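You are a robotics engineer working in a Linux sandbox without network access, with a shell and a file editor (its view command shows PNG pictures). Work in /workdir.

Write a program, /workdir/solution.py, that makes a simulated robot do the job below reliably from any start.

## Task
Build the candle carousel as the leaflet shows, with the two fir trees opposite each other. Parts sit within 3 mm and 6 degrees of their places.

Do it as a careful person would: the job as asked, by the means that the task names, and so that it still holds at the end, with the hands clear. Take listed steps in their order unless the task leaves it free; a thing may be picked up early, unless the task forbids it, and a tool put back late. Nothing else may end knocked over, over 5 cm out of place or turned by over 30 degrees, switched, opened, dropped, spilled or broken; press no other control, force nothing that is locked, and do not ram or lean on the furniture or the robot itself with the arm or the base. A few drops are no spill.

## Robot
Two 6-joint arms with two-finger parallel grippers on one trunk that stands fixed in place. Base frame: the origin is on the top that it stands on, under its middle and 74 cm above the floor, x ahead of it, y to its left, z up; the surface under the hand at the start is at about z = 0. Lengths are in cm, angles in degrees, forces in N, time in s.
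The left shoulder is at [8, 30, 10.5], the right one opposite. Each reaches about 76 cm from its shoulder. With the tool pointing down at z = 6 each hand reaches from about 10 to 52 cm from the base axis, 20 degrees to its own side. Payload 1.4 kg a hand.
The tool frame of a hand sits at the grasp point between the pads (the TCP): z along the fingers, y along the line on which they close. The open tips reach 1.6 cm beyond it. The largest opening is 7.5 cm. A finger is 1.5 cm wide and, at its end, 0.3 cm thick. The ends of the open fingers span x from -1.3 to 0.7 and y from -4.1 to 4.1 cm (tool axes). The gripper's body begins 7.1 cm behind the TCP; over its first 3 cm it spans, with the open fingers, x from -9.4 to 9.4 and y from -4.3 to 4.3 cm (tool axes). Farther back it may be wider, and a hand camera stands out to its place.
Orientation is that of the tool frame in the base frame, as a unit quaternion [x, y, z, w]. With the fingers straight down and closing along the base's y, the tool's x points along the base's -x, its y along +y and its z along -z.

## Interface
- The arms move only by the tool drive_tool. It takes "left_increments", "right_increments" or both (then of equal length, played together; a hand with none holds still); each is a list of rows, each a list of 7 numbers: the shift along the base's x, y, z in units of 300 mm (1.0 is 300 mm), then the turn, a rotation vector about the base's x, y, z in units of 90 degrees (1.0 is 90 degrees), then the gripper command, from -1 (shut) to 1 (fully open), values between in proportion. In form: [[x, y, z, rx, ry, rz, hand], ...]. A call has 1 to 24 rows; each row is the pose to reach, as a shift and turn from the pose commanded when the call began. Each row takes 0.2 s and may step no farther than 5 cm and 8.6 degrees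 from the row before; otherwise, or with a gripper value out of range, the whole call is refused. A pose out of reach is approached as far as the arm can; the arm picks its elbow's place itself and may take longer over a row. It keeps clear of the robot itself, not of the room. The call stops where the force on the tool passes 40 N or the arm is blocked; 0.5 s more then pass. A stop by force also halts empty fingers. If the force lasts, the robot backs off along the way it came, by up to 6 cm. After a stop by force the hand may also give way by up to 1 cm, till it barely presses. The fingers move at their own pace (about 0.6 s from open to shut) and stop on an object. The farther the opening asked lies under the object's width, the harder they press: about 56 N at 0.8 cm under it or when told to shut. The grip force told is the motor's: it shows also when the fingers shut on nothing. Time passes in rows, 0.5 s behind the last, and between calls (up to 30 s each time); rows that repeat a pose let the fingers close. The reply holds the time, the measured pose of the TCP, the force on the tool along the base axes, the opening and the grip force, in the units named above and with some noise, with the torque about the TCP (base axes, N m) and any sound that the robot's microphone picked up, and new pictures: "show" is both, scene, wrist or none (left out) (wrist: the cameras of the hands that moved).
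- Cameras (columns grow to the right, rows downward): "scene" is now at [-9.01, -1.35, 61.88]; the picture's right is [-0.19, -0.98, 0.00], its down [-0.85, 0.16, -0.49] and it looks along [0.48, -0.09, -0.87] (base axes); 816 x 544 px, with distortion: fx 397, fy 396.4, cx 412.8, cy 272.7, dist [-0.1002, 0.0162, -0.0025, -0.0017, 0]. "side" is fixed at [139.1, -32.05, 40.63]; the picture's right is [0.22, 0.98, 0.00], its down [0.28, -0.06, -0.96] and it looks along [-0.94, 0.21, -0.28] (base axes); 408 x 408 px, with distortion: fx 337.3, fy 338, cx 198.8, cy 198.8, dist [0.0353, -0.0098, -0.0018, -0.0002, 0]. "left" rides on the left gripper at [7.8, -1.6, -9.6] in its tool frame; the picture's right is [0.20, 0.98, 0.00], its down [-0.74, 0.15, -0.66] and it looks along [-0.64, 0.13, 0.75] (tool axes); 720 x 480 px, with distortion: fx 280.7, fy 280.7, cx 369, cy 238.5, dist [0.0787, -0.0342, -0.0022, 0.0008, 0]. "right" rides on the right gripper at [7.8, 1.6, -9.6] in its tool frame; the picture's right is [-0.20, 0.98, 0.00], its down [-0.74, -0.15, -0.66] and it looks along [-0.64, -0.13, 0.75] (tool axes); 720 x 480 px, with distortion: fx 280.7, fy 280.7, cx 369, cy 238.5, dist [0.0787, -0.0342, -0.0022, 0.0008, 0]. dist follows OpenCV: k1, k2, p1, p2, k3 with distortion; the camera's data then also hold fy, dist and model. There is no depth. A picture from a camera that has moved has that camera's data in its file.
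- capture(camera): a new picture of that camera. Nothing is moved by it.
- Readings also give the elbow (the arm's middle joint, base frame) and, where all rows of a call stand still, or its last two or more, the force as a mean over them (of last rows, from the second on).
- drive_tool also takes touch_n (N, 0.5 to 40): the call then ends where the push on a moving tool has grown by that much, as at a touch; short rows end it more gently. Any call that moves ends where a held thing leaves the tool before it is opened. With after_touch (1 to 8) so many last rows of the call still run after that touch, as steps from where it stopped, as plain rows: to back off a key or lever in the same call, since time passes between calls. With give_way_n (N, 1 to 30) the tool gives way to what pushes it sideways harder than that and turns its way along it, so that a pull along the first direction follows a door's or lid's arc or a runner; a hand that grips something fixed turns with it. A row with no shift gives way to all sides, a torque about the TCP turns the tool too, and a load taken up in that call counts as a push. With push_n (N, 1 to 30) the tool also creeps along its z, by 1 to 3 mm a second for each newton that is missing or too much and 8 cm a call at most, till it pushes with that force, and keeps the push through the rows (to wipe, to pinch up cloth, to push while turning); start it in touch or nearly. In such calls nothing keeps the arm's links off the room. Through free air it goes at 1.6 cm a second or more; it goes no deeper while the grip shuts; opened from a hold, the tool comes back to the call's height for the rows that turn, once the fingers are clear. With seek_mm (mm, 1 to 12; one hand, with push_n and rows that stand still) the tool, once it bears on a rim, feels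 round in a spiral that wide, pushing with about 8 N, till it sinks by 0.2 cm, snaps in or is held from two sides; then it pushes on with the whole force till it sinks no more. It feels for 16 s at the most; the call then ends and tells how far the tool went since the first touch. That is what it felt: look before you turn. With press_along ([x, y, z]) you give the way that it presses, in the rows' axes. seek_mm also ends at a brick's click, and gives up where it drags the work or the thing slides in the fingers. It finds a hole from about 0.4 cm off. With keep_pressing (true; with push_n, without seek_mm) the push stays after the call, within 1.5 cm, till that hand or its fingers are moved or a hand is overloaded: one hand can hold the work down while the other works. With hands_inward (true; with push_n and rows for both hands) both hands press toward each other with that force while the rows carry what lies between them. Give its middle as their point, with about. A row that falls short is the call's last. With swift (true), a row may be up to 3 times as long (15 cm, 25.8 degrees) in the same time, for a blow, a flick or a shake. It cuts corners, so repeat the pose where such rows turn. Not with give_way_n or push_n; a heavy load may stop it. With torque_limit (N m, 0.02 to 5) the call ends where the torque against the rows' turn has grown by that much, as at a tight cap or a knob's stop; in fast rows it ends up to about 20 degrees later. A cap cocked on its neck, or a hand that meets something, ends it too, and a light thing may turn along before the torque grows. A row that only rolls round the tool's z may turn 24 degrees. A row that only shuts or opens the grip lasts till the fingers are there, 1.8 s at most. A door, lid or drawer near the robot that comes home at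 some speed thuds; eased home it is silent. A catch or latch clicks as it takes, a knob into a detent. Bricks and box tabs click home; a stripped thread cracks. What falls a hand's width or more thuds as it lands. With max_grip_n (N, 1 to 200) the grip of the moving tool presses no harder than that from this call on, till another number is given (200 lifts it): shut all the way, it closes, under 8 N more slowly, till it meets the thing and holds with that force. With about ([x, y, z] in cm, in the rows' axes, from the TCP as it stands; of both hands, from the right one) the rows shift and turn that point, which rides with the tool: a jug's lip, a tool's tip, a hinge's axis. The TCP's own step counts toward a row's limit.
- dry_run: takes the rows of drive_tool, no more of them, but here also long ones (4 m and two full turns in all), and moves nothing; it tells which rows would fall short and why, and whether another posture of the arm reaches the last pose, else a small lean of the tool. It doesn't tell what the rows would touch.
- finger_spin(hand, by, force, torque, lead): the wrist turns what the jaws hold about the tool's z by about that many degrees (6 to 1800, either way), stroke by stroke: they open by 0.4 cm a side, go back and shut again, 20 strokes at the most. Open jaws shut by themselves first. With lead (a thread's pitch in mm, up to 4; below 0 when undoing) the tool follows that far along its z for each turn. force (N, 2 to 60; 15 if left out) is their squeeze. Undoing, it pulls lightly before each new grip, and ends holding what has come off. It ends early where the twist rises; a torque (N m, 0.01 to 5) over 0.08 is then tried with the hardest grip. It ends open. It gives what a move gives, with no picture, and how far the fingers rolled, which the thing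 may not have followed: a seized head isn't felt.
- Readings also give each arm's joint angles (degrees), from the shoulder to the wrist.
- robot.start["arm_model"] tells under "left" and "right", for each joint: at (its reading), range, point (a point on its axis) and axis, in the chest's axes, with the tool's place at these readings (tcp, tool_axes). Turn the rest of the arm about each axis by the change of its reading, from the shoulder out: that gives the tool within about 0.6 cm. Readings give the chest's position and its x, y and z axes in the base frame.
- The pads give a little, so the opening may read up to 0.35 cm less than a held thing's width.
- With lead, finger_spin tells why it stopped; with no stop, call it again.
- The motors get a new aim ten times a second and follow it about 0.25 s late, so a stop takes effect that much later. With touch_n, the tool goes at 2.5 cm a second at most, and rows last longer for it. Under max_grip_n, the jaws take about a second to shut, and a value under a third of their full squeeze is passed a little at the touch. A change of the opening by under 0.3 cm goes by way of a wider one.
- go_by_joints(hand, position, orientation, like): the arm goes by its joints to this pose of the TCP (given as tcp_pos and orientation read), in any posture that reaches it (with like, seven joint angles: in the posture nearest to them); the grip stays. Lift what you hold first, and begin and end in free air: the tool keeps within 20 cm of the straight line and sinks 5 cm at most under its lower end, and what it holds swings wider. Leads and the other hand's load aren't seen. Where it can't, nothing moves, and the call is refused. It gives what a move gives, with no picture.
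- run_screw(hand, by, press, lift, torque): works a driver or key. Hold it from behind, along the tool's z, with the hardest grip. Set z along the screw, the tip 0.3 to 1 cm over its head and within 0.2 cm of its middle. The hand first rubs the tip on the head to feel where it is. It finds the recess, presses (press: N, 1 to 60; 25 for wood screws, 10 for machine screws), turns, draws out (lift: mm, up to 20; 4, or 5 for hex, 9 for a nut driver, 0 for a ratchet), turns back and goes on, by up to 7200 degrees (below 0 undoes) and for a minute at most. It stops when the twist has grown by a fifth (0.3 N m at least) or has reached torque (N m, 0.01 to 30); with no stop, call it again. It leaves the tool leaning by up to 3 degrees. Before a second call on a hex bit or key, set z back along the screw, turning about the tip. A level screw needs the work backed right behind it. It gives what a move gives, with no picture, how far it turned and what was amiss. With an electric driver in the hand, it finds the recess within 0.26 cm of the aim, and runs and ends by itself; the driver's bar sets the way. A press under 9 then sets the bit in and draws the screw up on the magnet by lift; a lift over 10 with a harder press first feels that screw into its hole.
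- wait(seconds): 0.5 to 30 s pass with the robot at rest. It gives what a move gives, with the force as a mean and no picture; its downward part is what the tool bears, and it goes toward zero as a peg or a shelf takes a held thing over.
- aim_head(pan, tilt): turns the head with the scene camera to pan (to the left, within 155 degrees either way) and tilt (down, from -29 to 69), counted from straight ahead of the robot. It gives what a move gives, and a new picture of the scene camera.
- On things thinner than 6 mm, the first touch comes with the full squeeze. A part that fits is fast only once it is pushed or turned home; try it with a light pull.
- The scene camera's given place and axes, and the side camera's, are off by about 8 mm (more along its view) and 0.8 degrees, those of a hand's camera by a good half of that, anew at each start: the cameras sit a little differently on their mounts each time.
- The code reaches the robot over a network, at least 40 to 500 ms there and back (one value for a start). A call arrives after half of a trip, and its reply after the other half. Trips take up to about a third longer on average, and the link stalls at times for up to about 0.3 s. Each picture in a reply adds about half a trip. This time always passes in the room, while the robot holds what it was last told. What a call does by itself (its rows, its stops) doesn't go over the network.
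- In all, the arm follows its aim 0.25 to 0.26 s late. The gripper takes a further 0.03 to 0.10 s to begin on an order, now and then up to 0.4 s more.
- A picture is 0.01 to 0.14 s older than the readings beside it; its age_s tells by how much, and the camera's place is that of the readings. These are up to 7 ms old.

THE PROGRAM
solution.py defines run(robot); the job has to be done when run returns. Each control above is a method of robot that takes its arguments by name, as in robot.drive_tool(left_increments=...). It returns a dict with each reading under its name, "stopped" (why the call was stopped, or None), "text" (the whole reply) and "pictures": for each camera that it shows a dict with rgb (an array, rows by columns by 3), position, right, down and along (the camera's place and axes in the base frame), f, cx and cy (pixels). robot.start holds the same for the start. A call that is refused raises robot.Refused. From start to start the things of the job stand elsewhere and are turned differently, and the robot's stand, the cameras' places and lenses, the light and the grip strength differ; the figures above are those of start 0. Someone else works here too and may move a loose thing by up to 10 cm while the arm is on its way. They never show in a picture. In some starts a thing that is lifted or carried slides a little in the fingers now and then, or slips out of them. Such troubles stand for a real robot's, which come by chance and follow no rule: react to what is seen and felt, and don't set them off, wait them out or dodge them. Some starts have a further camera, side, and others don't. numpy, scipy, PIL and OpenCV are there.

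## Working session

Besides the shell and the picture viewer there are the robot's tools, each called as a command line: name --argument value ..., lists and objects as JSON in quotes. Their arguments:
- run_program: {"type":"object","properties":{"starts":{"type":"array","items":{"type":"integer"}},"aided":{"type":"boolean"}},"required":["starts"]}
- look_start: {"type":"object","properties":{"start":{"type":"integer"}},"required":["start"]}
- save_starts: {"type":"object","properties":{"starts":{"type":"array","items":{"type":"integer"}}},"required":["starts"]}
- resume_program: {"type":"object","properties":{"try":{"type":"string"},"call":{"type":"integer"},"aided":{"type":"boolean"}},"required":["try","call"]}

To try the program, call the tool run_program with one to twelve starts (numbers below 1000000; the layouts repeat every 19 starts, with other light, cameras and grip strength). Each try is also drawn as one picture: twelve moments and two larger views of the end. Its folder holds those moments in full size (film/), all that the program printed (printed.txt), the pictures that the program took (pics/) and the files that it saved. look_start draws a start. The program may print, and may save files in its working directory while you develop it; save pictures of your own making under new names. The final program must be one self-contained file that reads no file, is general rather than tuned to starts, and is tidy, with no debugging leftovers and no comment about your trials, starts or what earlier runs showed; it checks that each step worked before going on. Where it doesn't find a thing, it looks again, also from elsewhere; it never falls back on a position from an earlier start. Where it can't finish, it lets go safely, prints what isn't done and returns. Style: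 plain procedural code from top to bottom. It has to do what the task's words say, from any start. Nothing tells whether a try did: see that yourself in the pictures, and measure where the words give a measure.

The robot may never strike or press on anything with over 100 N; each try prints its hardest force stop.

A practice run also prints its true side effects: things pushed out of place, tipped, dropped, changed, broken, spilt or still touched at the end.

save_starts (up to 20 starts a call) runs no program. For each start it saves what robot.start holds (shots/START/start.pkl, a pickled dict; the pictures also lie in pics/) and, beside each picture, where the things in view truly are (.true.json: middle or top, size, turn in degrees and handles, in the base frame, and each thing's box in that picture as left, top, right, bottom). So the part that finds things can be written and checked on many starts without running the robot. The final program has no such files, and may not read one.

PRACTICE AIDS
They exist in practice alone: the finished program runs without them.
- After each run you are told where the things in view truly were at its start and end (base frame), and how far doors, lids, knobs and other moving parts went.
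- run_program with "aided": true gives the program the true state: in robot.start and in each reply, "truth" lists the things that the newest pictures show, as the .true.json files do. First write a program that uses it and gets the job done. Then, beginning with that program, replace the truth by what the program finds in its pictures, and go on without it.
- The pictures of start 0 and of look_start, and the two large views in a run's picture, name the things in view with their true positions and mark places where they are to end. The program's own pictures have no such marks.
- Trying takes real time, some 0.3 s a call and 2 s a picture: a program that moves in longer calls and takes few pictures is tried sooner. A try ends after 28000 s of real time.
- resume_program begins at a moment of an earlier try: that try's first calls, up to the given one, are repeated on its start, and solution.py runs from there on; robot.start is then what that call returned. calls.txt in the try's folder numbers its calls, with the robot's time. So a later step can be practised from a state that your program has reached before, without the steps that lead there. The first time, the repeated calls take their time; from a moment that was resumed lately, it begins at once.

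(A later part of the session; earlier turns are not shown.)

View /workdir/w/a.png

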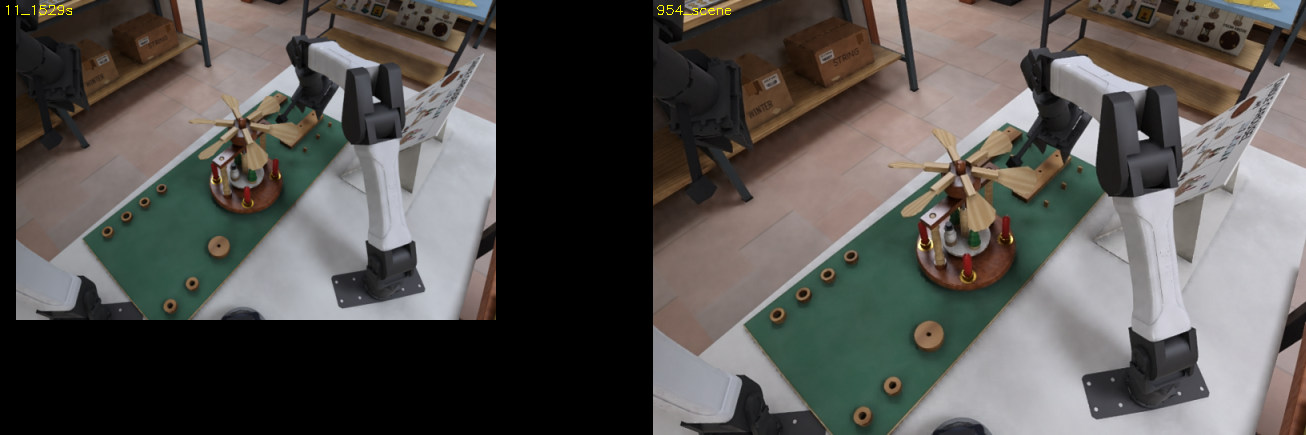

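```bash
cd /workdir; wc -l src/*.py
```

```text
   227 src/a_geom.py
   127 src/b_parts.py
   377 src/c_vision.py
   363 src/d_arm.py
   282 src/e_look.py
   188 src/f_plan.py
   469 src/g_work.py
   194 src/h_main.py
  2227 total
```

```bash
cd /workdir; cat src/g_work.py
```

```text
# ---------------------------------------------------------------- taking a part

def in_the_hand(arm, shift, turn):
    """A held part slides along the pads and turns about the line between them more than otherwise."""
    return freedom(arm.load, (shift, shift / 4, shift), (turn / 3, turn, turn / 3), inverse(arm.load.T))


def play_of(thing, lean=0.5):
    """How a thing may have moved, with those under it: the base slides, the turntable and the hub turn and lean."""
    if thing.name == "mat":
        return []
    if thing.name == "base":
        return [on_the_mat(thing, 0.05, 0.2)]
    if thing.parent is None:
        return [on_the_mat(thing, 0.25)]
    if thing.name == "turntable":
        return play_of(thing.parent) + [freedom(thing, 0.02, (lean, lean, 3), pose((0, 0, 1)))]
    if thing.name == "hub":
        return play_of(thing.parent, 1.0) + [freedom(thing, 0.02, (1.5, 1.5, 3 * thing.turn_shows), pose((0, 0, 1.5)))]
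    return play_of(thing.parent) + [freedom(thing, (0.1, 0.1, 0.3), 2)]


def look_at(job, arms, thing, more=()):
    """Look at a thing that may have turned about its axis by any angle."""
    edges = look(job, arms, play_of(thing) + list(more))
    if thing.name in TURN_GRIPS and thing.turn_shows and find_turn([e.view for e in edges], thing, job.things):
        edges = look(job, arms, play_of(thing) + list(more))
    return edges


def come_near(job, plan):
    """Bring the hand over the part and see that it is still there. Tells whether the plan still holds."""
    arm, part, near = plan.arm, plan.part, drawn_back(grasp(plan))
    make_way(job, arm, [grasp(plan), near])
    stand_offs = [raised(backed(near, back), up) for back, up in ((3, 5), (0, 7), (6, 3), (0, 4), (3, 1), (0, 0))]
    opening, around = GRIPS[part.name].opening, obstacles(job, arm)
    travel(job, arm, best_of((room_at(arm, [T], hand_balls(arm, opening), around), T) for T in stand_offs)[1], opening)
    if check_places(job):
        return False
    for closer in (True, False):
        edges = look_at(job, [arm], part)
        if is_missing(edges, part):
            seek(job, part, [edges[0].view])
            return False
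        if closer:
            travel(job, arm, drawn_back(grasp(plan)))
    return True


def close_on(job, arm, name, width, force):
    set_fingers(job, arm, 0, max_grip_n=force)
    if abs(arm.gap + 0.1 - width) > 0.45:
        raise Trouble(f"the fingers did not close on the {name}")


def take_hold(job, plan):
    """From just before it, grip the part."""
    arm, part, how = plan.arm, plan.part, GRIPS[plan.part.name]
    for within in (0.12, 0.08, 0.08):
        settle(job, arm, grasp(plan), within, tries=2)
        look(job, [arm], play_of(part))
        miss = twist_between(arm.hand.T, grasp(plan))
        if abs(miss[:3] @ arm.hand.T[:3, 1]) < 0.14 and length(miss[:3]) < 0.22 and abs(np.degrees(miss[5])) < 1.5:
            break
    close_on(job, arm, part.name, how.width, how.force)
    attach(part, arm.hand)
    part.T[1, 3] -= apply(part.T, plan.at)[1]
    arm.load, plan.seat.part = part, None


def lift_free(job, plan):
    """Lift the part out of its holder; twist it a little if it sticks, and leave it there if that does not help."""
    arm, part, lift = plan.arm, plan.part, GRIPS[plan.part.name].lift
    plan.origin = seat_on(part.name, job.things[0], (0, 0, 0), lift - 0.6)
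    plan.origin.T, plan.heading = inverse(job.things[0].T) @ world(part), bearing(arm.hand.T[:, 1]) - 90
    for attempt in range(4):
        up = raised(arm.hand.T, lift + 0.4 - off_seat(part, plan.origin).over)
        if attempt:
            follow(job, arm, [about_z(angle, place(part)) @ pose(-place(part)) @ up for angle in (2, 3, 0, -2, -3, 0)])
        else:
            slide(job, arm, up)
        look_at_load(job, arm, [arm], [])
        if off_seat(part, plan.origin).over > lift - 0.3:
            return
    slide(job, arm, arm.hand.T)
    let_go(job, plan, plan.origin)
    raise Trouble(f"the {part.name} sticks in its holder")


def look_at_load(job, arm, arms, freedoms):
    """Find how the part lies in the fingers, also if it has slid a long way."""
    for shift, turn in ((0.25, 3), (0.8, 12)):
        if arm.gap < GRIPS[arm.load.name].width / 3:
            raise Trouble(f"the {arm.load.name} has slipped out")
        edges = look(job, arms, freedoms + [in_the_hand(arm, shift, turn)])
        if support(edges, arm.load)[0] > 0.4:
            break
    return edges


# ---------------------------------------------------------------- setting a part in

def seat_on(name, carrier, at, top, turn=0.0, square_to=None, first=None):
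    """A place for a part's origin on its carrier; top is how far it slides in to get there. A part may
    have to be threaded on to another seat first."""
    return Record(name=name, carrier=carrier, T=about_z(turn, at), top=top, square_to=square_to or carrier, first=first, part=None)


def goes_round(seat):
    return seat.carrier.name in TURN_GRIPS and seat.T[:2, 3].any()


def limit_pitch(job, plan, seat):
    """Parts tip a little between the pads. Find the range of pitch in which the hand has room to make up for that."""
    in_hand, around = hand_balls(plan.arm, GRIPS[plan.part.name].opening), without_other_arm(job, plan.arm)
    roomy = [pitch for pitch in plan.pitch + np.arange(-18, 19, 1.5)
             if room_at(plan.arm, poses_at(seat, upright_at(plan.part.T, pitch), plan.put), in_hand, around) > 0.35]
    plan.pitches = (min(roomy), max(roomy)) if roomy else (plan.pitch, plan.pitch)


def hold_of(plan):
    """How the part lies in the hand, but for the lean that the hand has no room to make up for."""
    return upright_at(plan.part.T, np.clip(pitch_of(inverse(plan.part.T)), *plan.pitches))


def aim(plan, seat, height):
    return hand_over(seat, hold_of(plan), plan.put, height)


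def off_seat(part, seat):
    """How far a part is beside its seat and over it (cm), and how much it is turned from it (degrees)."""
    M = inverse(seat_pose(seat)) @ world(part)
    turn = wrap(bearing(M[:, 0]), PERIODS[part.name]) * (part.name in NOT_ROUND) if part.name in PERIODS else 0
    return Record(beside=length(M[:2, 3]), over=M[2, 3], angle=np.hypot(lean(M), turn))


def is_in(part, seat):
    off = off_seat(part, seat)
    return off.beside < 0.35 and off.over < seat.top - 0.3


def look_at_seat(job, plan, seat):
    look(job, job.arms, play_of(seat.carrier) + [in_the_hand(plan.arm, 0.13, 1.7)])
    if np.degrees(length(plan.arm.last_miss[3:])) > 2:
        raise Trouble("something gives way to the hand")


def line_up(job, plan, seat):
    """Look and correct till the part hangs just over its seat."""
    for _ in range(5):
        if seat.carrier.name != "mat" and lean(inverse(hold_of(plan)) @ plan.part.T) > 9:
            raise Trouble(f"the {plan.part.name} has tipped in the fingers")
        off, askew = off_seat(plan.part, seat), twist_between(plan.arm.hand.T, aim(plan, seat, 0))[3:]
        if off.beside < 0.1 and np.degrees(length(askew)) < 1.5 and seat.top < off.over < seat.top + 0.6:
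            return
        settle(job, plan.arm, aim(plan, seat, seat.top + 0.3))
        look_at_seat(job, plan, seat)


def feel_in(job, plan, seat):
    """A vane's square peg has hardly any play in its hole: rest it lightly on the rim and move it round in a spiral."""
    T = aim(plan, seat, seat.top - 0.3)
    slide(job, plan.arm, T, step=0.3)
    follow(job, plan.arm, [pose((*circle(0.06 + 0.0085 * k, [45 * k])[0], 0)) @ T for k in range(46)] + [T])


def press(job, plan, seat, height, wiggle=0.0):
    """Send the part to this height over its seat, straight or round a small circle. Tells how high it stays."""
    T = aim(plan, seat, height)
    if wiggle:
        follow(job, plan.arm, [pose((*p, 0)) @ T for p in circle(wiggle, range(0, 420, 60))] + [T])
    else:
        slide(job, plan.arm, T, step=0.3)
    return off_seat(plan.part, seat).over


def press_home(job, plan, seat):
    """Lower the part in short steps, so that it never presses hard, and wiggle it where it sticks."""
    height = min(off_seat(plan.part, seat).over, seat.top + 0.1)
    for _ in range(5):
        target = max(height - 0.65, -0.5)
        reached = press(job, plan, seat, target)
        if reached > max(height - 0.35, 0.12):
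            reached = press(job, plan, seat, target, 0.17)
        if reached > height - 0.35 or (reached < 0.12 and target < -0.25):
            return
        height = reached


def insert(job, plan, seat):
    """Bring the part on to its seat, and see that it got there. Tells whether it is at least well in."""
    for attempt in range(8):
        if not is_in(plan.part, seat):
            over = off_seat(plan.part, seat).over
            if over < seat.top + 0.2:
                slide(job, plan.arm, raised(plan.arm.hand.T, seat.top + 0.5 - over))
            line_up(job, plan, seat)
            if seat.name == "vane":
                feel_in(job, plan, seat)
        press_home(job, plan, seat)
        look_at(job, job.arms, seat.carrier, [in_the_hand(plan.arm, 0.15, 2)])
        if is_in(plan.part, seat) and (off_seat(plan.part, seat).over < 0.18 or attempt > 3):
            return True
    return False


def let_go(job, plan, seat):
    """Ease the push, open the fingers and draw the hand back."""
    arm, part = plan.arm, plan.part
    slide(job, arm, raised(arm.hand.T, -0.15))
    set_fingers(job, arm, GRIPS[part.name].opening)
    arm.load, seat.part = None, part
    attach(part, None if seat.carrier.name == "mat" else seat.carrier)
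    slide(job, arm, drawn_back(arm.hand.T))


def set_in(job, plan, seat):
    """Carry the part to its seat and leave it there. The other hand watches, or holds the hub still for a vane."""
    arm, first = plan.arm, seat.first or seat
    if seat.carrier.name == "hub":
        hold_hub(job, plan, seat)
        limit_pitch(job, plan, seat)
        travel(job, arm, aim(plan, seat, seat.top + 1.3))
    else:
        for checked in (True, True, False):
            limit_pitch(job, plan, seat)
            poses = poses_at(seat, hold_of(plan), plan.put)
            make_way(job, arm, poses)
            travel(job, arm, aim(plan, first, first.top + 1.3))
            watch(job, other(job, arm), apply(seat_pose(first), (0, 0, first.top)), poses)
            stood = place(arm.hand)
            if not checked or not check_places(job) and length(place(arm.hand) - stood) < 1:
                break
    edges = look_at_load(job, arm, job.arms, play_of(first.carrier))
    if goes_round(seat) and seat.carrier.turn_shows and find_turn([e.view for e in edges], seat.carrier, job.things):
        look(job, job.arms, play_of(seat.carrier))
    for stage in [seat.first] * bool(seat.first) + [seat]:
        if not insert(job, plan, stage):
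            raise Trouble(f"the {plan.part.name} does not go in")
    let_go(job, plan, seat)


def sits(job, part, seat):
    """Look whether a part is on its seat. A vane may droop."""
    edges = look(job, job.arms, play_of(seat.carrier) + [freedom(part, (0.1, 0.1, 0.3), 2)])
    if is_missing(edges, part):
        attach(part, None)
        seat.part = None
        raise Trouble(f"the {part.name} has not stayed on its seat")
    off = off_seat(part, seat)
    return off.beside < 0.3 and off.over < 0.22 and off.angle < (9 if part.name == "vane" else 5.5)


def see_home(job, plan, seat):
    """See that the part just let go is home; if not, take hold of it again and press, without lifting it."""
    for attempt in range(3):
        if sits(job, plan.part, seat):
            plan.part.T[:3, 3] = seat.T[:3, 3]
            return True
        if attempt < 2:
            plan.turn = wrap(bearing(plan.arm.hand.T[:, 1]) - 90 - headings(plan.arm, plan.part.name, world(plan.part))[0])
            take_hold(job, plan)
            insert(job, plan, seat)
            let_go(job, plan, seat)
    return False


# ---------------------------------------------------------------- turning and holding the turntable and the hub

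def knob_of(carrier):
    return apply(world(carrier), (0, 0, TURN_GRIPS[carrier.name][0]))


def swing_poses(job, swing, count):
    """The hand's poses from gripping the carrier at its axis till it has turned it and stood it upright."""
    points = knob_of(swing.carrier) + np.linspace(0, off_centre(job, swing.carrier), count)
    return [grip_pose(point, swing.heading + a, swing.pitch) for point, a in zip(points, np.linspace(-swing.angle, 0, count))]


def off_knob(G):
    return raised(backed(G, 2), 2)


def off_centre(job, carrier):
    """The level way from where the turntable or the hub is gripped to the base's axis."""
    return (place(named(job, "base")[0]) - knob_of(carrier)) * [1, 1, 0]


def swing_round(job, swing, watchers):
    """From just before it, grip the carrier, turn it and stand the spindle upright; the hand keeps its hold."""
    arm, carrier, turntable = swing.arm, swing.carrier, named(job, "turntable")[0]
    settle(job, arm, raised(backed(swing_poses(job, swing, 1)[0], 0.6), 0.6), 0.12, tries=2)
    look(job, watchers, play_of(carrier))
    settle(job, arm, swing_poses(job, swing, 1)[0], 0.08)
    close_on(job, arm, carrier.name, TURN_GRIPS[carrier.name][1], 30)
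    follow(job, arm, swing_poses(job, swing, 2 + int(abs(swing.angle) / 4))[1:])
    carrier.T = carrier.T @ about_z(swing.angle)
    turntable.T = about_z(bearing(turntable.T[:, 0]), turntable.T[:3, 3])


def leave_knob(job, arm):
    set_fingers(job, arm, KNOB_OPENING)
    slide(job, arm, off_knob(arm.hand.T))


def turn_carrier(job, carrier, angle):
    """Turn the turntable or the hub, with the other hand's camera watching, and let go of it upright."""
    def options():
        for arm in sorted(job.arms, key=lambda arm: length(place(carrier) - arm.points[0])):
            for pitch in (45, 55, 35):
                for shift in (0, 15, -15):
                    swing = Record(arm=arm, carrier=carrier, pitch=pitch, angle=angle, heading=heading_to(arm, place(carrier)) + shift + angle / 2)
                    poses = [T for G in swing_poses(job, swing, 3) for T in (G, off_knob(G))]
                    yield room_at(arm, poses, hand_balls(arm, KNOB_OPENING), without_other_arm(job, arm, carrier)), (swing, poses)

    room, (swing, poses) = best_of(options())
    if room < 0:
        raise Trouble(f"no room to turn the {carrier.name}")
    make_way(job, swing.arm, poses)
    travel(job, swing.arm, poses[1], KNOB_OPENING)
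    watch(job, other(job, swing.arm), apply(world(carrier), (0, 0, DISC_TOP)), poses, carrier.name == "hub")
    look_at(job, job.arms, carrier)
    swing_round(job, swing, job.arms)
    for _ in range(3 * (carrier.name == "hub")):
        look(job, job.arms, play_of(carrier))
        if length(off_centre(job, carrier)) < 0.1:
            break
        slide(job, swing.arm, pose(off_centre(job, carrier)) @ swing.arm.hand.T, step=0.1)
    leave_knob(job, swing.arm)
    look_at(job, job.arms, carrier)


def working_heading(job, arm, carrier):
    """The heading from which an arm sets parts on a carrier. At the hub both hands work, from nearly opposite sides."""
    own, others = (heading_to(a, place(carrier)) for a in (arm, other(job, arm)))
    return (own + others) / 2 + 77 * np.sign(own - others) if carrier.name == "hub" else own


def turn_toward(job, arm, seat):
    """The angle by which a seat's carrier has to be turned for the seat to face the arm."""
    return wrap(working_heading(job, arm, seat.carrier) + 180 - bearing(seat_pose(seat)[:3, 3] - place(seat.carrier)))


def hold_hub(job, plan, seat):
    """With the free hand, turn the hub till the seat faces the hand with the vane, and keep hold of it."""
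    arm, hub = other(job, plan.arm), seat.carrier
    swing = Record(arm=arm, carrier=hub, pitch=63, angle=turn_toward(job, plan.arm, seat), heading=working_heading(job, arm, hub))
    plan.put = working_heading(job, plan.arm, hub)
    travel(job, arm, raised(off_knob(swing_poses(job, swing, 1)[0]), 1.5), KNOB_OPENING)
    hub.turn_shows = True
    look_at(job, [arm], hub)
    # From nearer by, the cameras see the hub's holes only edge-on: then it takes a vane to show how it is turned.
    hub.turn_shows = any(thing.parent is hub for thing in job.things)
    swing.angle = turn_toward(job, plan.arm, seat)
    swing_round(job, swing, [arm])


# ---------------------------------------------------------------- sliding the mat and the base

def move_mat(job, shift, view=None):
    """Take note that the mat has slid with all that stands on it; a view tells just how far."""
    mat, loose = job.things[0], [thing for thing in job.things[1:] if thing.parent is None]
    for thing in loose:
        attach(thing, mat)
    mat.T = pose(shift) @ mat.T
    if view:
        fit([view], job.things, job.things, [on_the_mat(mat, 0.6, 1.2)])
    for thing in loose:
        attach(thing, None)


def ways_to_slide_mat(job, shift):
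    """Grips across a rack, which is fixed on the mat, each with the room that it has before and after the shift."""
    pairs = [(arm, rack) for arm in job.arms for rack in named(job, "rack")]
    arm, rack = min(pairs, key=lambda pair: length(place(pair[1]) - pair[0].points[0]))
    straight, in_hand = heading_to(arm, place(rack)), hand_balls(arm, RACK_WIDTH + 1.4)
    for along in (3.5, -3.5, 6, -6):
        for pitch in (42, 36, 30):
            G, rooms = grip_pose(apply(rack.T, (0.92, along, 1.25)), straight + wrap(bearing(rack.T[:, 1]) - straight, 180), pitch), []
            for T, step in ((G, shift), (pose(shift) @ G, -shift)):
                rooms.append(room_at(arm, [T, raised(T, 3)], in_hand, without_other_arm(job, arm, rack)))
                move_mat(job, step)
            yield min(rooms), (arm, rack, G)


def drag(job, arm, thing, G, width, move):
    """Grip a thing at G and slide it by a level move, taking some of its weight. The soft arm trails, so each
    push is made as much longer as the last one fell short. Tells how far from its goal the hand ended."""
    hold = inverse(thing.T) @ G
    travel(job, arm, raised(G, 3), width + 1.4)
    look(job, [arm], play_of(thing))
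    settle(job, arm, thing.T @ hold, 0.12, tries=2)
    close_on(job, arm, thing.name, width, 40)
    goal, trailing = move @ arm.hand.T, 0
    short = (goal[:3, 3] - place(arm.hand)) * [1, 1, 0]
    for _ in range(8):
        push, before = min(length(short) + trailing, LONGEST_PUSH), short
        lifted = raised(arm.hand.T, goal[2, 3] + 0.8 - place(arm.hand)[2])
        follow(job, arm, [lifted] + pose_line(lifted, pose(lifted[:3, 3] + push * unit(short), goal[:3, :3]), 0.4))
        slide(job, arm, raised(arm.hand.T, goal[2, 3] - place(arm.hand)[2]))
        short = (goal[:3, 3] - place(arm.hand)) * [1, 1, 0]
        trailing = push - (before - short) @ unit(before)
        if length(short) < 0.5 or trailing > LONGEST_PUSH - 0.3:
            break
    set_fingers(job, arm, width + 1.4)
    slide(job, arm, raised(arm.hand.T, 3))
    return short


def slide_mat(job, thing, goal, within):
    """Slide the mat by a rack, with all that stands on it, till a thing on it is at the goal or the mat goes no farther."""
    for _ in range(3):
        shift = (goal - place(thing)) * [1, 1, 0]
        if length(shift) < within:
            return
        go_to_rest(job)
        check_places(job)
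        room, (arm, rack, G) = best_of(ways_to_slide_mat(job, shift))
        if room < 0.2:
            raise Trouble("no room to slide the mat")
        move_mat(job, shift - drag(job, arm, rack, G, RACK_WIDTH, pose(shift)))
        move_mat(job, np.zeros(3), capture(job, job.head))
        if length((goal - place(thing))[:2]) > length(shift) - 0.5:
            return


def bring_in_reach(job, vane):
    """A vane comes out of its rack only with the hand square to it. If no arm can get at it that way,
    slide the mat along its length, and if need be a little sideways, so that the racks come nearer."""
    home, at = job.mat_home, apply(inverse(job.things[0].T), place(vane))
    toward = np.sign(apply(inverse(home), (0, 0, 0)) - at)
    for aside in (0.5, 1.5, 2.5, 3.5):
        if best_plan(plan_carry(job, arm, vane) for arm in job.arms).room > 0.4:
            return
        slide_mat(job, vane, apply(home, at + toward * [8, aside, 0]), 0.8)


def ways_to_slide_base(job, base, move):
    """Grips on the bearing, or else on the cup nearest to an arm, each with the room that it has before and after the move."""
    for spots, width in (([(0, 0)], BEARING_WIDTH), (CUPS, CUP_WIDTH)):
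        for arm in sorted(job.arms, key=lambda arm: length(place(base) - arm.points[0])):
            spot = min(apply(base.T, [(*at, 3.5) for at in spots]), key=lambda spot: length(spot - arm.points[0]))
            for pitch in (45, 38, 52):
                for turn in (0, 20, -20):
                    G = grip_pose(spot, heading_to(arm, spot) + turn, pitch)
                    poses = [G, raised(G, 3), move @ G, raised(move @ G, 3)]
                    room = room_at(arm, poses, hand_balls(arm, width + 1.4), without_other_arm(job, arm, base))
                    yield min(room, PLENTY if width == BEARING_WIDTH else 0.5), (arm, poses, width)


def bring_base_back(job):
    """If someone has pushed the base aside, slide it back to where it stood, in reach of both arms."""
    base = named(job, "base")[0]
    home = job.things[0].T @ job.homes[base]
    for _ in range(2):
        turn = wrap(bearing(home[:, 0]) - bearing(base.T[:, 0]), PERIODS["base"])
        move = about_z(np.clip(turn, -40, 40), home[:3, 3]) @ pose(-place(base))
        if length(home[:3, 3] - place(base)) < 2 and abs(turn) < 10:
            return
        room, (arm, poses, width) = best_of(ways_to_slide_base(job, base, move))
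        if room < 0.2:
            return
        make_way(job, arm, poses)
        base.T = pose(-drag(job, arm, base, poses[0], width, move)) @ move @ base.T
        travel(job, arm, arm.rest)
        seek(job, base, [capture(job, arm.camera), capture(job, job.head)])
        look(job, [arm], [on_the_mat(base, 0.4, 3)])
```

```bash
cd /workdir; cat src/h_main.py; cat src/f_plan.py
```

```text
# ---------------------------------------------------------------- the job

def steps_of(job):
    """The seats of the leaflet's steps, in its order."""
    base, turntable, hub = (named(job, name)[0] for name in ("base", "turntable", "hub"))
    spindle = seat_on("crossbar", turntable, (0, 0, 16.45), 0.65, square_to=base)
    return [
        [seat_on("turntable", base, (0, 0, 2.41), 1.68)],
        [seat_on(name, turntable, (*peg, DISC_TOP), 0.72) for name, peg in zip(("tree", "snowman", "tree", "toadstool"), PEGS)],
        [seat_on("candle", base, (*cup, 2.38), 1.45) for cup in CUPS],
        [seat_on("pillar", base, (*socket, 2.58), 1.2) for socket in SOCKETS],
        [seat_on("crossbar", base, (0, 0, 15.3), 1.2, first=spindle)],
        [seat_on("hub", turntable, (0, 0, 15.57), 1.5)],
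        [seat_on("vane", hub, (*circle(HOLE_RING, [turn])[0], 1.6), 0.94, turn) for turn in range(0, 360, 60)],
    ]


def waiting_parts(job, name):
    """The parts of this kind that have no seat yet, the nearest to an arm first."""
    parts = [part for part in named(job, name) if not any(seat.part is part for step in job.steps for seat in step)]
    return sorted(parts, key=lambda part: min(length(place(part) - arm.points[0]) for arm in job.arms))


def turn_cost(job, arm, seat):
    """How far a seat's carrier has to be turned beforehand. The hand that holds the hub turns it some way itself."""
    angle = turn_toward(job, arm, seat)
    if seat.carrier.name == "hub":
        easy = 30 * np.sign(working_heading(job, other(job, arm), seat.carrier) - working_heading(job, arm, seat.carrier))
        return wrap(angle - easy) * (abs(wrap(angle - easy)) > 45)
    return angle * (abs(angle) > 22)


def choose(job, seats):
    """The plan for filling one of these seats next: the hardest one, or one that is soon turned to face an arm."""
    if goes_round(seats[0]):
        plans = {(arm, name): plan_carry(job, arm, waiting_parts(job, name)[0]) for arm in job.arms for name in {s.name for s in seats}}
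        arm, seat = max(((arm, seat) for arm in job.arms for seat in seats),
                        key=lambda pair: plans[pair[0], pair[1].name].merit - abs(turn_cost(job, *pair)) / 150)
        for _ in range(3):
            if turn_cost(job, arm, seat):
                turn_carrier(job, seat.carrier, np.clip(turn_cost(job, arm, seat), -95, 95))
        plan = plans[arm, seat.name] if seat.name == "vane" else plan_carry(job, arm, plans[arm, seat.name].part, seat)
        plan.seat = seat
        return plan
    parts = waiting_parts(job, seats[0].name)
    hardest = min((best_plan(plan_carry(job, arm, parts[0], seat) for arm in job.arms) for seat in seats), key=lambda plan: plan.merit)
    return best_plan([hardest] + [plan_carry(job, arm, part, hardest.seat) for arm in job.arms for part in parts[1:]])


def plan_tidying(job):
    """A plan for putting a loose part that has been moved back in its place, with the hand as steep as need be."""
    mat = job.things[0]
    for part, home in job.homes.items():
        seat = seat_on(part.name, mat, home[:3, 3], 1.0, bearing(home[:, 0]))
        if part.name in LOOSE and part.parent is None and (off_seat(part, seat).beside > 1.2 or off_seat(part, seat).angle > 10):
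            plan = best_plan(plan_carry(job, arm, part, seat, (30, 20, 10, 0)) for arm in job.arms)
            if plan.room > 0.2:
                return plan
    return None


def recover(job, plan):
    """If a step has failed midway: free the hands, put back what is still held, and find what got away."""
    loaded = [arm for arm in job.arms if arm.load and arm.gap > GRIPS[arm.load.name].width / 3]
    for arm in loaded:
        slide(job, arm, raised(arm.hand.T, 2))
    for arm in job.arms:
        if arm.opening == 0 and arm not in loaded:
            lost, arm.load = arm.load, None
            set_fingers(job, arm, min(OPEN, arm.gap + 1.4))
            slide(job, arm, off_knob(arm.hand.T))
            if lost:
                attach(lost, None)
                seek(job, lost, [capture(job, job.head)])
    if loaded:
        plan.put = plan.heading
        set_in(job, plan, plan.origin)


def next_plan(job, seats):
    """The plan for one of these seats or, if something that has been moved leaves no room for that, for putting that back."""
    bring_base_back(job)
    if seats[0].name == "vane":
        bring_in_reach(job, waiting_parts(job, "vane")[0])
    plan = choose(job, seats)
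    if plan.room < 0.45:
        plan = plan_tidying(job) or plan
    if plan.room < 0.2:
        raise Trouble(f"no room to carry the {plan.part.name}")
    return plan


def carry_out(job, plan):
    """Take the part to the plan's seat, unless it is no longer where the plan has it."""
    if not come_near(job, plan):
        return
    take_hold(job, plan)
    lift_free(job, plan)
    set_in(job, plan, plan.seat)
    if plan.seat.carrier.name != "mat" and not see_home(job, plan, plan.seat):
        print(f"The {plan.part.name} does not sit quite right.")
    if plan.part.name == "vane":
        leave_knob(job, other(job, plan.arm))


def fill_a_seat(job, seats):
    """Fill one of these seats, with several tries."""
    plan = None
    for _ in range(8):
        try:
            recover(job, plan)
            if any(seat.part for seat in seats):
                return
            plan = next_plan(job, seats)
            carry_out(job, plan)
        except Trouble as trouble:
            print("Trying again:", trouble)
            job.failed += [(plan.part, plan.arm, plan.pitch)] if plan else []
    if not any(seat.part for seat in seats):
        raise Trouble(f"no {seats[0].name} could be set in")


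def build(job):
    """Fill all seats, step by step."""
    for step in job.steps:
        while any(seat.part is None for seat in step):
            fill_a_seat(job, [seat for seat in step if seat.part is None])


def put_mat_back(job):
    mat = job.things[0]
    slide_mat(job, mat, job.mat_home[:3, 3], 1.5)
    if length(place(mat) - job.mat_home[:3, 3]) > 4:
        raise Trouble("the mat is not back in its place")


def finish(job):
    """Put the mat back, stand the spindle upright once more and take the hands away."""
    for attempt in range(3):
        try:
            recover(job, None)
            put_mat_back(job)
            turn_carrier(job, named(job, "hub")[0], 0)
            go_to_rest(job)
            return
        except Trouble as trouble:
            if attempt == 2:
                raise
            print("Trying again:", trouble)


def set_down(job, arm):
    """Lower what a hand holds till it touches, and open the fingers."""
    if arm.load:
        play(job, arm, pose_line(arm.command, raised(arm.command, -place(arm.load)[2]), 0.5), touch_n=8)
    arm.load = None
    set_fingers(job, arm, min(OPEN, arm.gap + 1.4))
    play(job, arm, pose_line(arm.command, off_knob(arm.command), 0.8))


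def give_up(job):
    """Let go of everything, tell what is left undone, and clear up as far as that works."""
    for arm in job.arms:
        if arm.opening == 0:
            set_down(job, arm)
    print("Not set in:", ", ".join(seat.name for step in job.steps for seat in step if seat.part is None) if job.steps else "all parts")
    try:
        if job.steps:
            put_mat_back(job)
        go_to_rest(job)
    except Trouble as trouble:
        print("Not cleared up:", trouble)


def begin(robot):
    job = Record(robot=robot, things=[], fixtures=[node("post", FORMS["post"])], head=node("scene"), homes={}, steps=[], failed=[],
                 arms=[make_arm(robot.start, side) for side in ("left", "right")])
    take_reading(job, robot.start)
    return job


def run(robot):
    job = begin(robot)
    try:
        survey(job)
        job.steps = steps_of(job)
        build(job)
        finish(job)
        print("The carousel is built.")
    except Trouble as trouble:
        print("Not finished:", trouble)
        give_up(job)


# ---------------------------------------------------------------- planning a grip and a view

# The point of the pads that is put on a part's grip point.
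PAD = np.array([0.2, 0, 0.9])


def grip(height, width, pitches, force=25, lift=2.0, spread=0.8):
    """How high a part is gripped, its width there, the hand's pitches, and how far it is lifted to come free."""
    return Record(height=height, width=width, pitches=pitches, force=force, lift=lift, opening=width + 2 * spread)


GRIPS = dict(
    turntable=grip(7.5, 1.5, (55, 60), force=35, lift=3.0),
    tree=grip(1.45, 2.44, (48, 44, 52), spread=0.6),
    snowman=grip(1.45, 2.38, (48, 44, 52), spread=0.6),
    toadstool=grip(1.45, 2.5, (48, 44, 52), spread=0.6),
    candle=grip(4.0, 1.4, (35, 25, 45, 52)),
    pillar=grip(7.5, 1.5, (35, 45, 25, 55)),
    crossbar=grip(1.0, 2.4, (45, 40, 35, 50), force=35, spread=0.7),
    hub=grip(3.55, 1.58, (35, 45, 52), force=35),
    vane=grip(1.95, 1.16, (48, 44, 50), force=45, spread=0.6, lift=1.5),
)
# The parts that are not round, and the places along them at which they may be gripped.
NOT_ROUND = dict(crossbar=(0, 2, -2, 4, -4), vane=(1.6, 2.4))
# The parts that stand on the bare mat, without a holder.
LOOSE = ("tree", "snowman", "toadstool", "crossbar", "hub")
# The height and the width at which the turntable and the hub are gripped to be turned.
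TURN_GRIPS = dict(turntable=(8.4, 1.5), hub=(4.45, 1.58))
KNOB_OPENING = 2.9
LONGEST_PUSH = 6.5
PLENTY = 1.6


def grip_pose(point, heading, pitch):
    return tool_pose(point, heading, pitch) @ pose(-PAD)


def drawn_back(T):
    return raised(backed(T, 2.5), 1.5)


def pitch_of(T):
    return bearing([-T[2, 2], -T[2, 0]])


def upright_at(hold, pitch):
    """A part's pose in the hand, tipped about its origin so that the part is upright when the hand has this pitch."""
    return pose(hold[:3, 3], turned([0, np.radians(pitch - pitch_of(inverse(hold))), 0]) @ hold[:3, :3])


def seat_pose(seat):
    return pose(apply(world(seat.carrier), seat.T[:3, 3]), world(seat.square_to)[:3, :3] @ seat.T[:3, :3])


def hand_over(seat, hold, heading, height):
    """The hand's pose, about this heading, that has a part held in the pose hold so high over the seat."""
    S, hand = seat_pose(seat) @ pose((0, 0, height)), inverse(hold)
    turn = heading + 90 - bearing(S[:, 0]) - bearing(hand[:, 1])
    if seat.name in NOT_ROUND:
        turn -= wrap(turn, PERIODS[seat.name])
    return S @ about_z(turn) @ hand


def poses_at(seat, hold, heading):
    """The poses that the hand goes through at a seat."""
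    G, first = hand_over(seat, hold, heading, 0), seat.first or seat
    return [raised(G, seat.top), G, drawn_back(G), hand_over(first, hold, heading, first.top + 1.3)]


def headings(arm, name, T):
    """The headings from which the arm might grip a part that is at T, the most natural first."""
    straight = heading_to(arm, T[:3, 3])
    if name in NOT_ROUND:
        return [straight + wrap(bearing(T[:, 0]) + 180 - straight, PERIODS[name])]
    return straight + np.array([0, 12, -12, 24, -24, 36, -36, 48, -48, 60, -60])


def room_at(arm, poses, in_hand, around):
    """The arm's least clearance in these tool poses, where the fingers need less; far below zero if one is out of reach."""
    least, fingers = 3.0, 2 * len(FINGER_BALLS)
    for T in poses:
        q = joints_for(arm, T)
        if q is None:
            return -9.0
        least = min(least, 2.5 * clearance(moved_balls(T, in_hand[:fingers]), around), room_in(arm, q, in_hand[fingers:], around),
                    np.abs(q[:, None] - arm.limits).min() / 10, (q[2] - STRAIGHT_ELBOW) / 8)
    return least


def without_other_arm(job, arm, but=None):
    return obstacles(job, arm, but)[0], np.array([[0, 0, -99.0, 0]])


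def best_of(options):
    """Of (room, choice) pairs in order of preference: the first with plenty of room, or else about the roomiest."""
    best = (-99, None)
    for rank, (room, choice) in enumerate(options):
        best = max(best, (min(room, PLENTY) - 0.02 * rank, choice), key=lambda option: option[0])
        if room >= PLENTY:
            break
    return best


def grasp(plan):
    """The hand's pose for taking the part where it now stands."""
    W = world(plan.part)
    return grip_pose(apply(W, plan.at), headings(plan.arm, plan.part.name, W)[0] + plan.turn, plan.pitch)


def ways_to_take(job, arm, part, pitch):
    """Plans for taking the part with this arm and pitch, each with the room that it has."""
    how, around = GRIPS[part.name], without_other_arm(job, arm, part)
    options = np.array(headings(arm, part.name, world(part)))
    for along in NOT_ROUND.get(part.name, [0]):
        for turn in options - options[0]:
            plan = Record(arm=arm, part=part, pitch=pitch, at=np.array([along, 0, how.height]), turn=turn)
            G = grasp(plan)
            yield room_at(arm, [G, drawn_back(G), raised(G, how.lift + 0.4)], hand_balls(arm, how.opening), around), plan


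def ways_to_set(job, plan, seat):
    """Headings for setting the part at its seat, each with the room that it has."""
    arm, hold = plan.arm, inverse(grasp(plan)) @ world(plan.part)
    in_hand, around = hand_balls(arm, GRIPS[plan.part.name].opening), without_other_arm(job, arm, plan.part)
    for heading in headings(arm, plan.part.name, seat_pose(seat)):
        yield room_at(arm, poses_at(seat, hold, heading), in_hand, around), heading


def plan_carry(job, arm, part, seat=None, more_pitches=()):
    """Choose pitch and headings for taking the part with this arm and, if a seat is given, for setting it there.
    A long reach counts against a plan, and so do its earlier failures."""
    plans = []
    for pitch in GRIPS[part.name].pitches + more_pitches:
        take_room, plan = best_of(ways_to_take(job, arm, part, pitch))
        set_room, plan.put = best_of(ways_to_set(job, plan, seat)) if seat and take_room > 0 else (take_room, None)
        plan.seat, plan.room = seat, min(take_room, set_room)
        plan.merit = (plan.room + 0.2 * (take_room + set_room) - 0.02 * len(plans) - 0.4 * job.failed.count((part, arm, pitch))
                      - 0.005 * length(place(part) - arm.points[0]))
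        plans.append(plan)
    return best_plan(plans)


def best_plan(plans):
    return max(plans, key=lambda plan: plan.merit)


def busy_space(job, arm, poses):
    """The obstacles for the other arm while this one goes from where it is through the poses."""
    postures = [q for q in [arm.q] + [joints_for(arm, T) for T in poses] if q is not None]
    return obstacles(job, arm)[0], np.vstack([arm_balls(arm, q, hand_balls(arm, arm.opening + 2.5, held(arm))) for q in postures])


def watch(job, arm, spot, poses, from_above=False):
    """Bring this hand's camera where it sees the spot while the other hand is in those poses."""
    worker, ghost = other(job, arm), node("ghost", PALM, None, poses[0])
    around = busy_space(job, worker, poses)
    hiding = around[0] + [ghost] + [node("ghost", finger.form, ghost, finger.T) for finger in worker.fingers]
    first_sight = unit((spot - apply(poses[0], worker.camera.T[:3, 3])) * [1, 1, 0])

    def merit(T):
        C = T @ arm.camera.T
        sight, local = spot - C[:3, 3], apply(inverse(C), spot)
        aside = unit(np.cross(sight, UP))
        rays = sight + np.array([aside * a + UP * b - unit(sight) * 1.5 for a in (-1, 0, 1) for b in (-0.6, 0.2, 1)])
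        own = [node("own", finger.form, None, T @ pose((0, sign * OPEN / 2, 0))) for finger, sign in zip(arm.fingers, (1, -1))]
        seen = np.mean(cast(hiding + own, C[:3, 3], unit(rays))[0] > length(rays) - 0.3)
        framed = abs(local[0]) < 0.6 * local[2] and -0.6 * local[2] < local[1] < 0.1 * local[2]
        steep = from_above * min(1, -unit(sight)[2] / 0.45)
        return framed * (2 * seen + abs(aside @ first_sight) + 1.5 * steep) - length(sight) / 30 + 0.15 * (T is arm.hand.T)

    options = [view_pose(arm, spot, turn, distance, height) for turn in (0, 15, -15, 30, -30, 45, -45)
               for distance in (17, 21, 26, 32) for height in ((6, 9, 12) if from_above else (2, 5, 9))]
    ranked = sorted([arm.hand.T] + options, key=merit, reverse=True)
    T = next((T for T in ranked if room_at(arm, [T], hand_balls(arm, OPEN), around) > 1.8), arm.hand.T)
    if T is not arm.hand.T or arm.opening < OPEN:
        travel(job, arm, T, OPEN)


def make_way(job, arm, poses):
    """Send the other arm to rest, or farther out, if it is in the way of these poses."""
    idle = other(job, arm)
    in_hand, around = hand_balls(idle, OPEN), busy_space(job, arm, poses)
    if clearance(balls_now(idle), ([], around[1])) < 1.5:
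        outward = np.sign(idle.points[0, 1] - arm.points[0, 1])
        asides = [swung_round(idle, raised(idle.rest, up), outward * turn) for turn, up in ((0, 0), (0, 10), (20, 10), (35, 10))]
        travel(job, idle, best_of((room_at(idle, [T], in_hand, around), T) for T in asides)[1])
```

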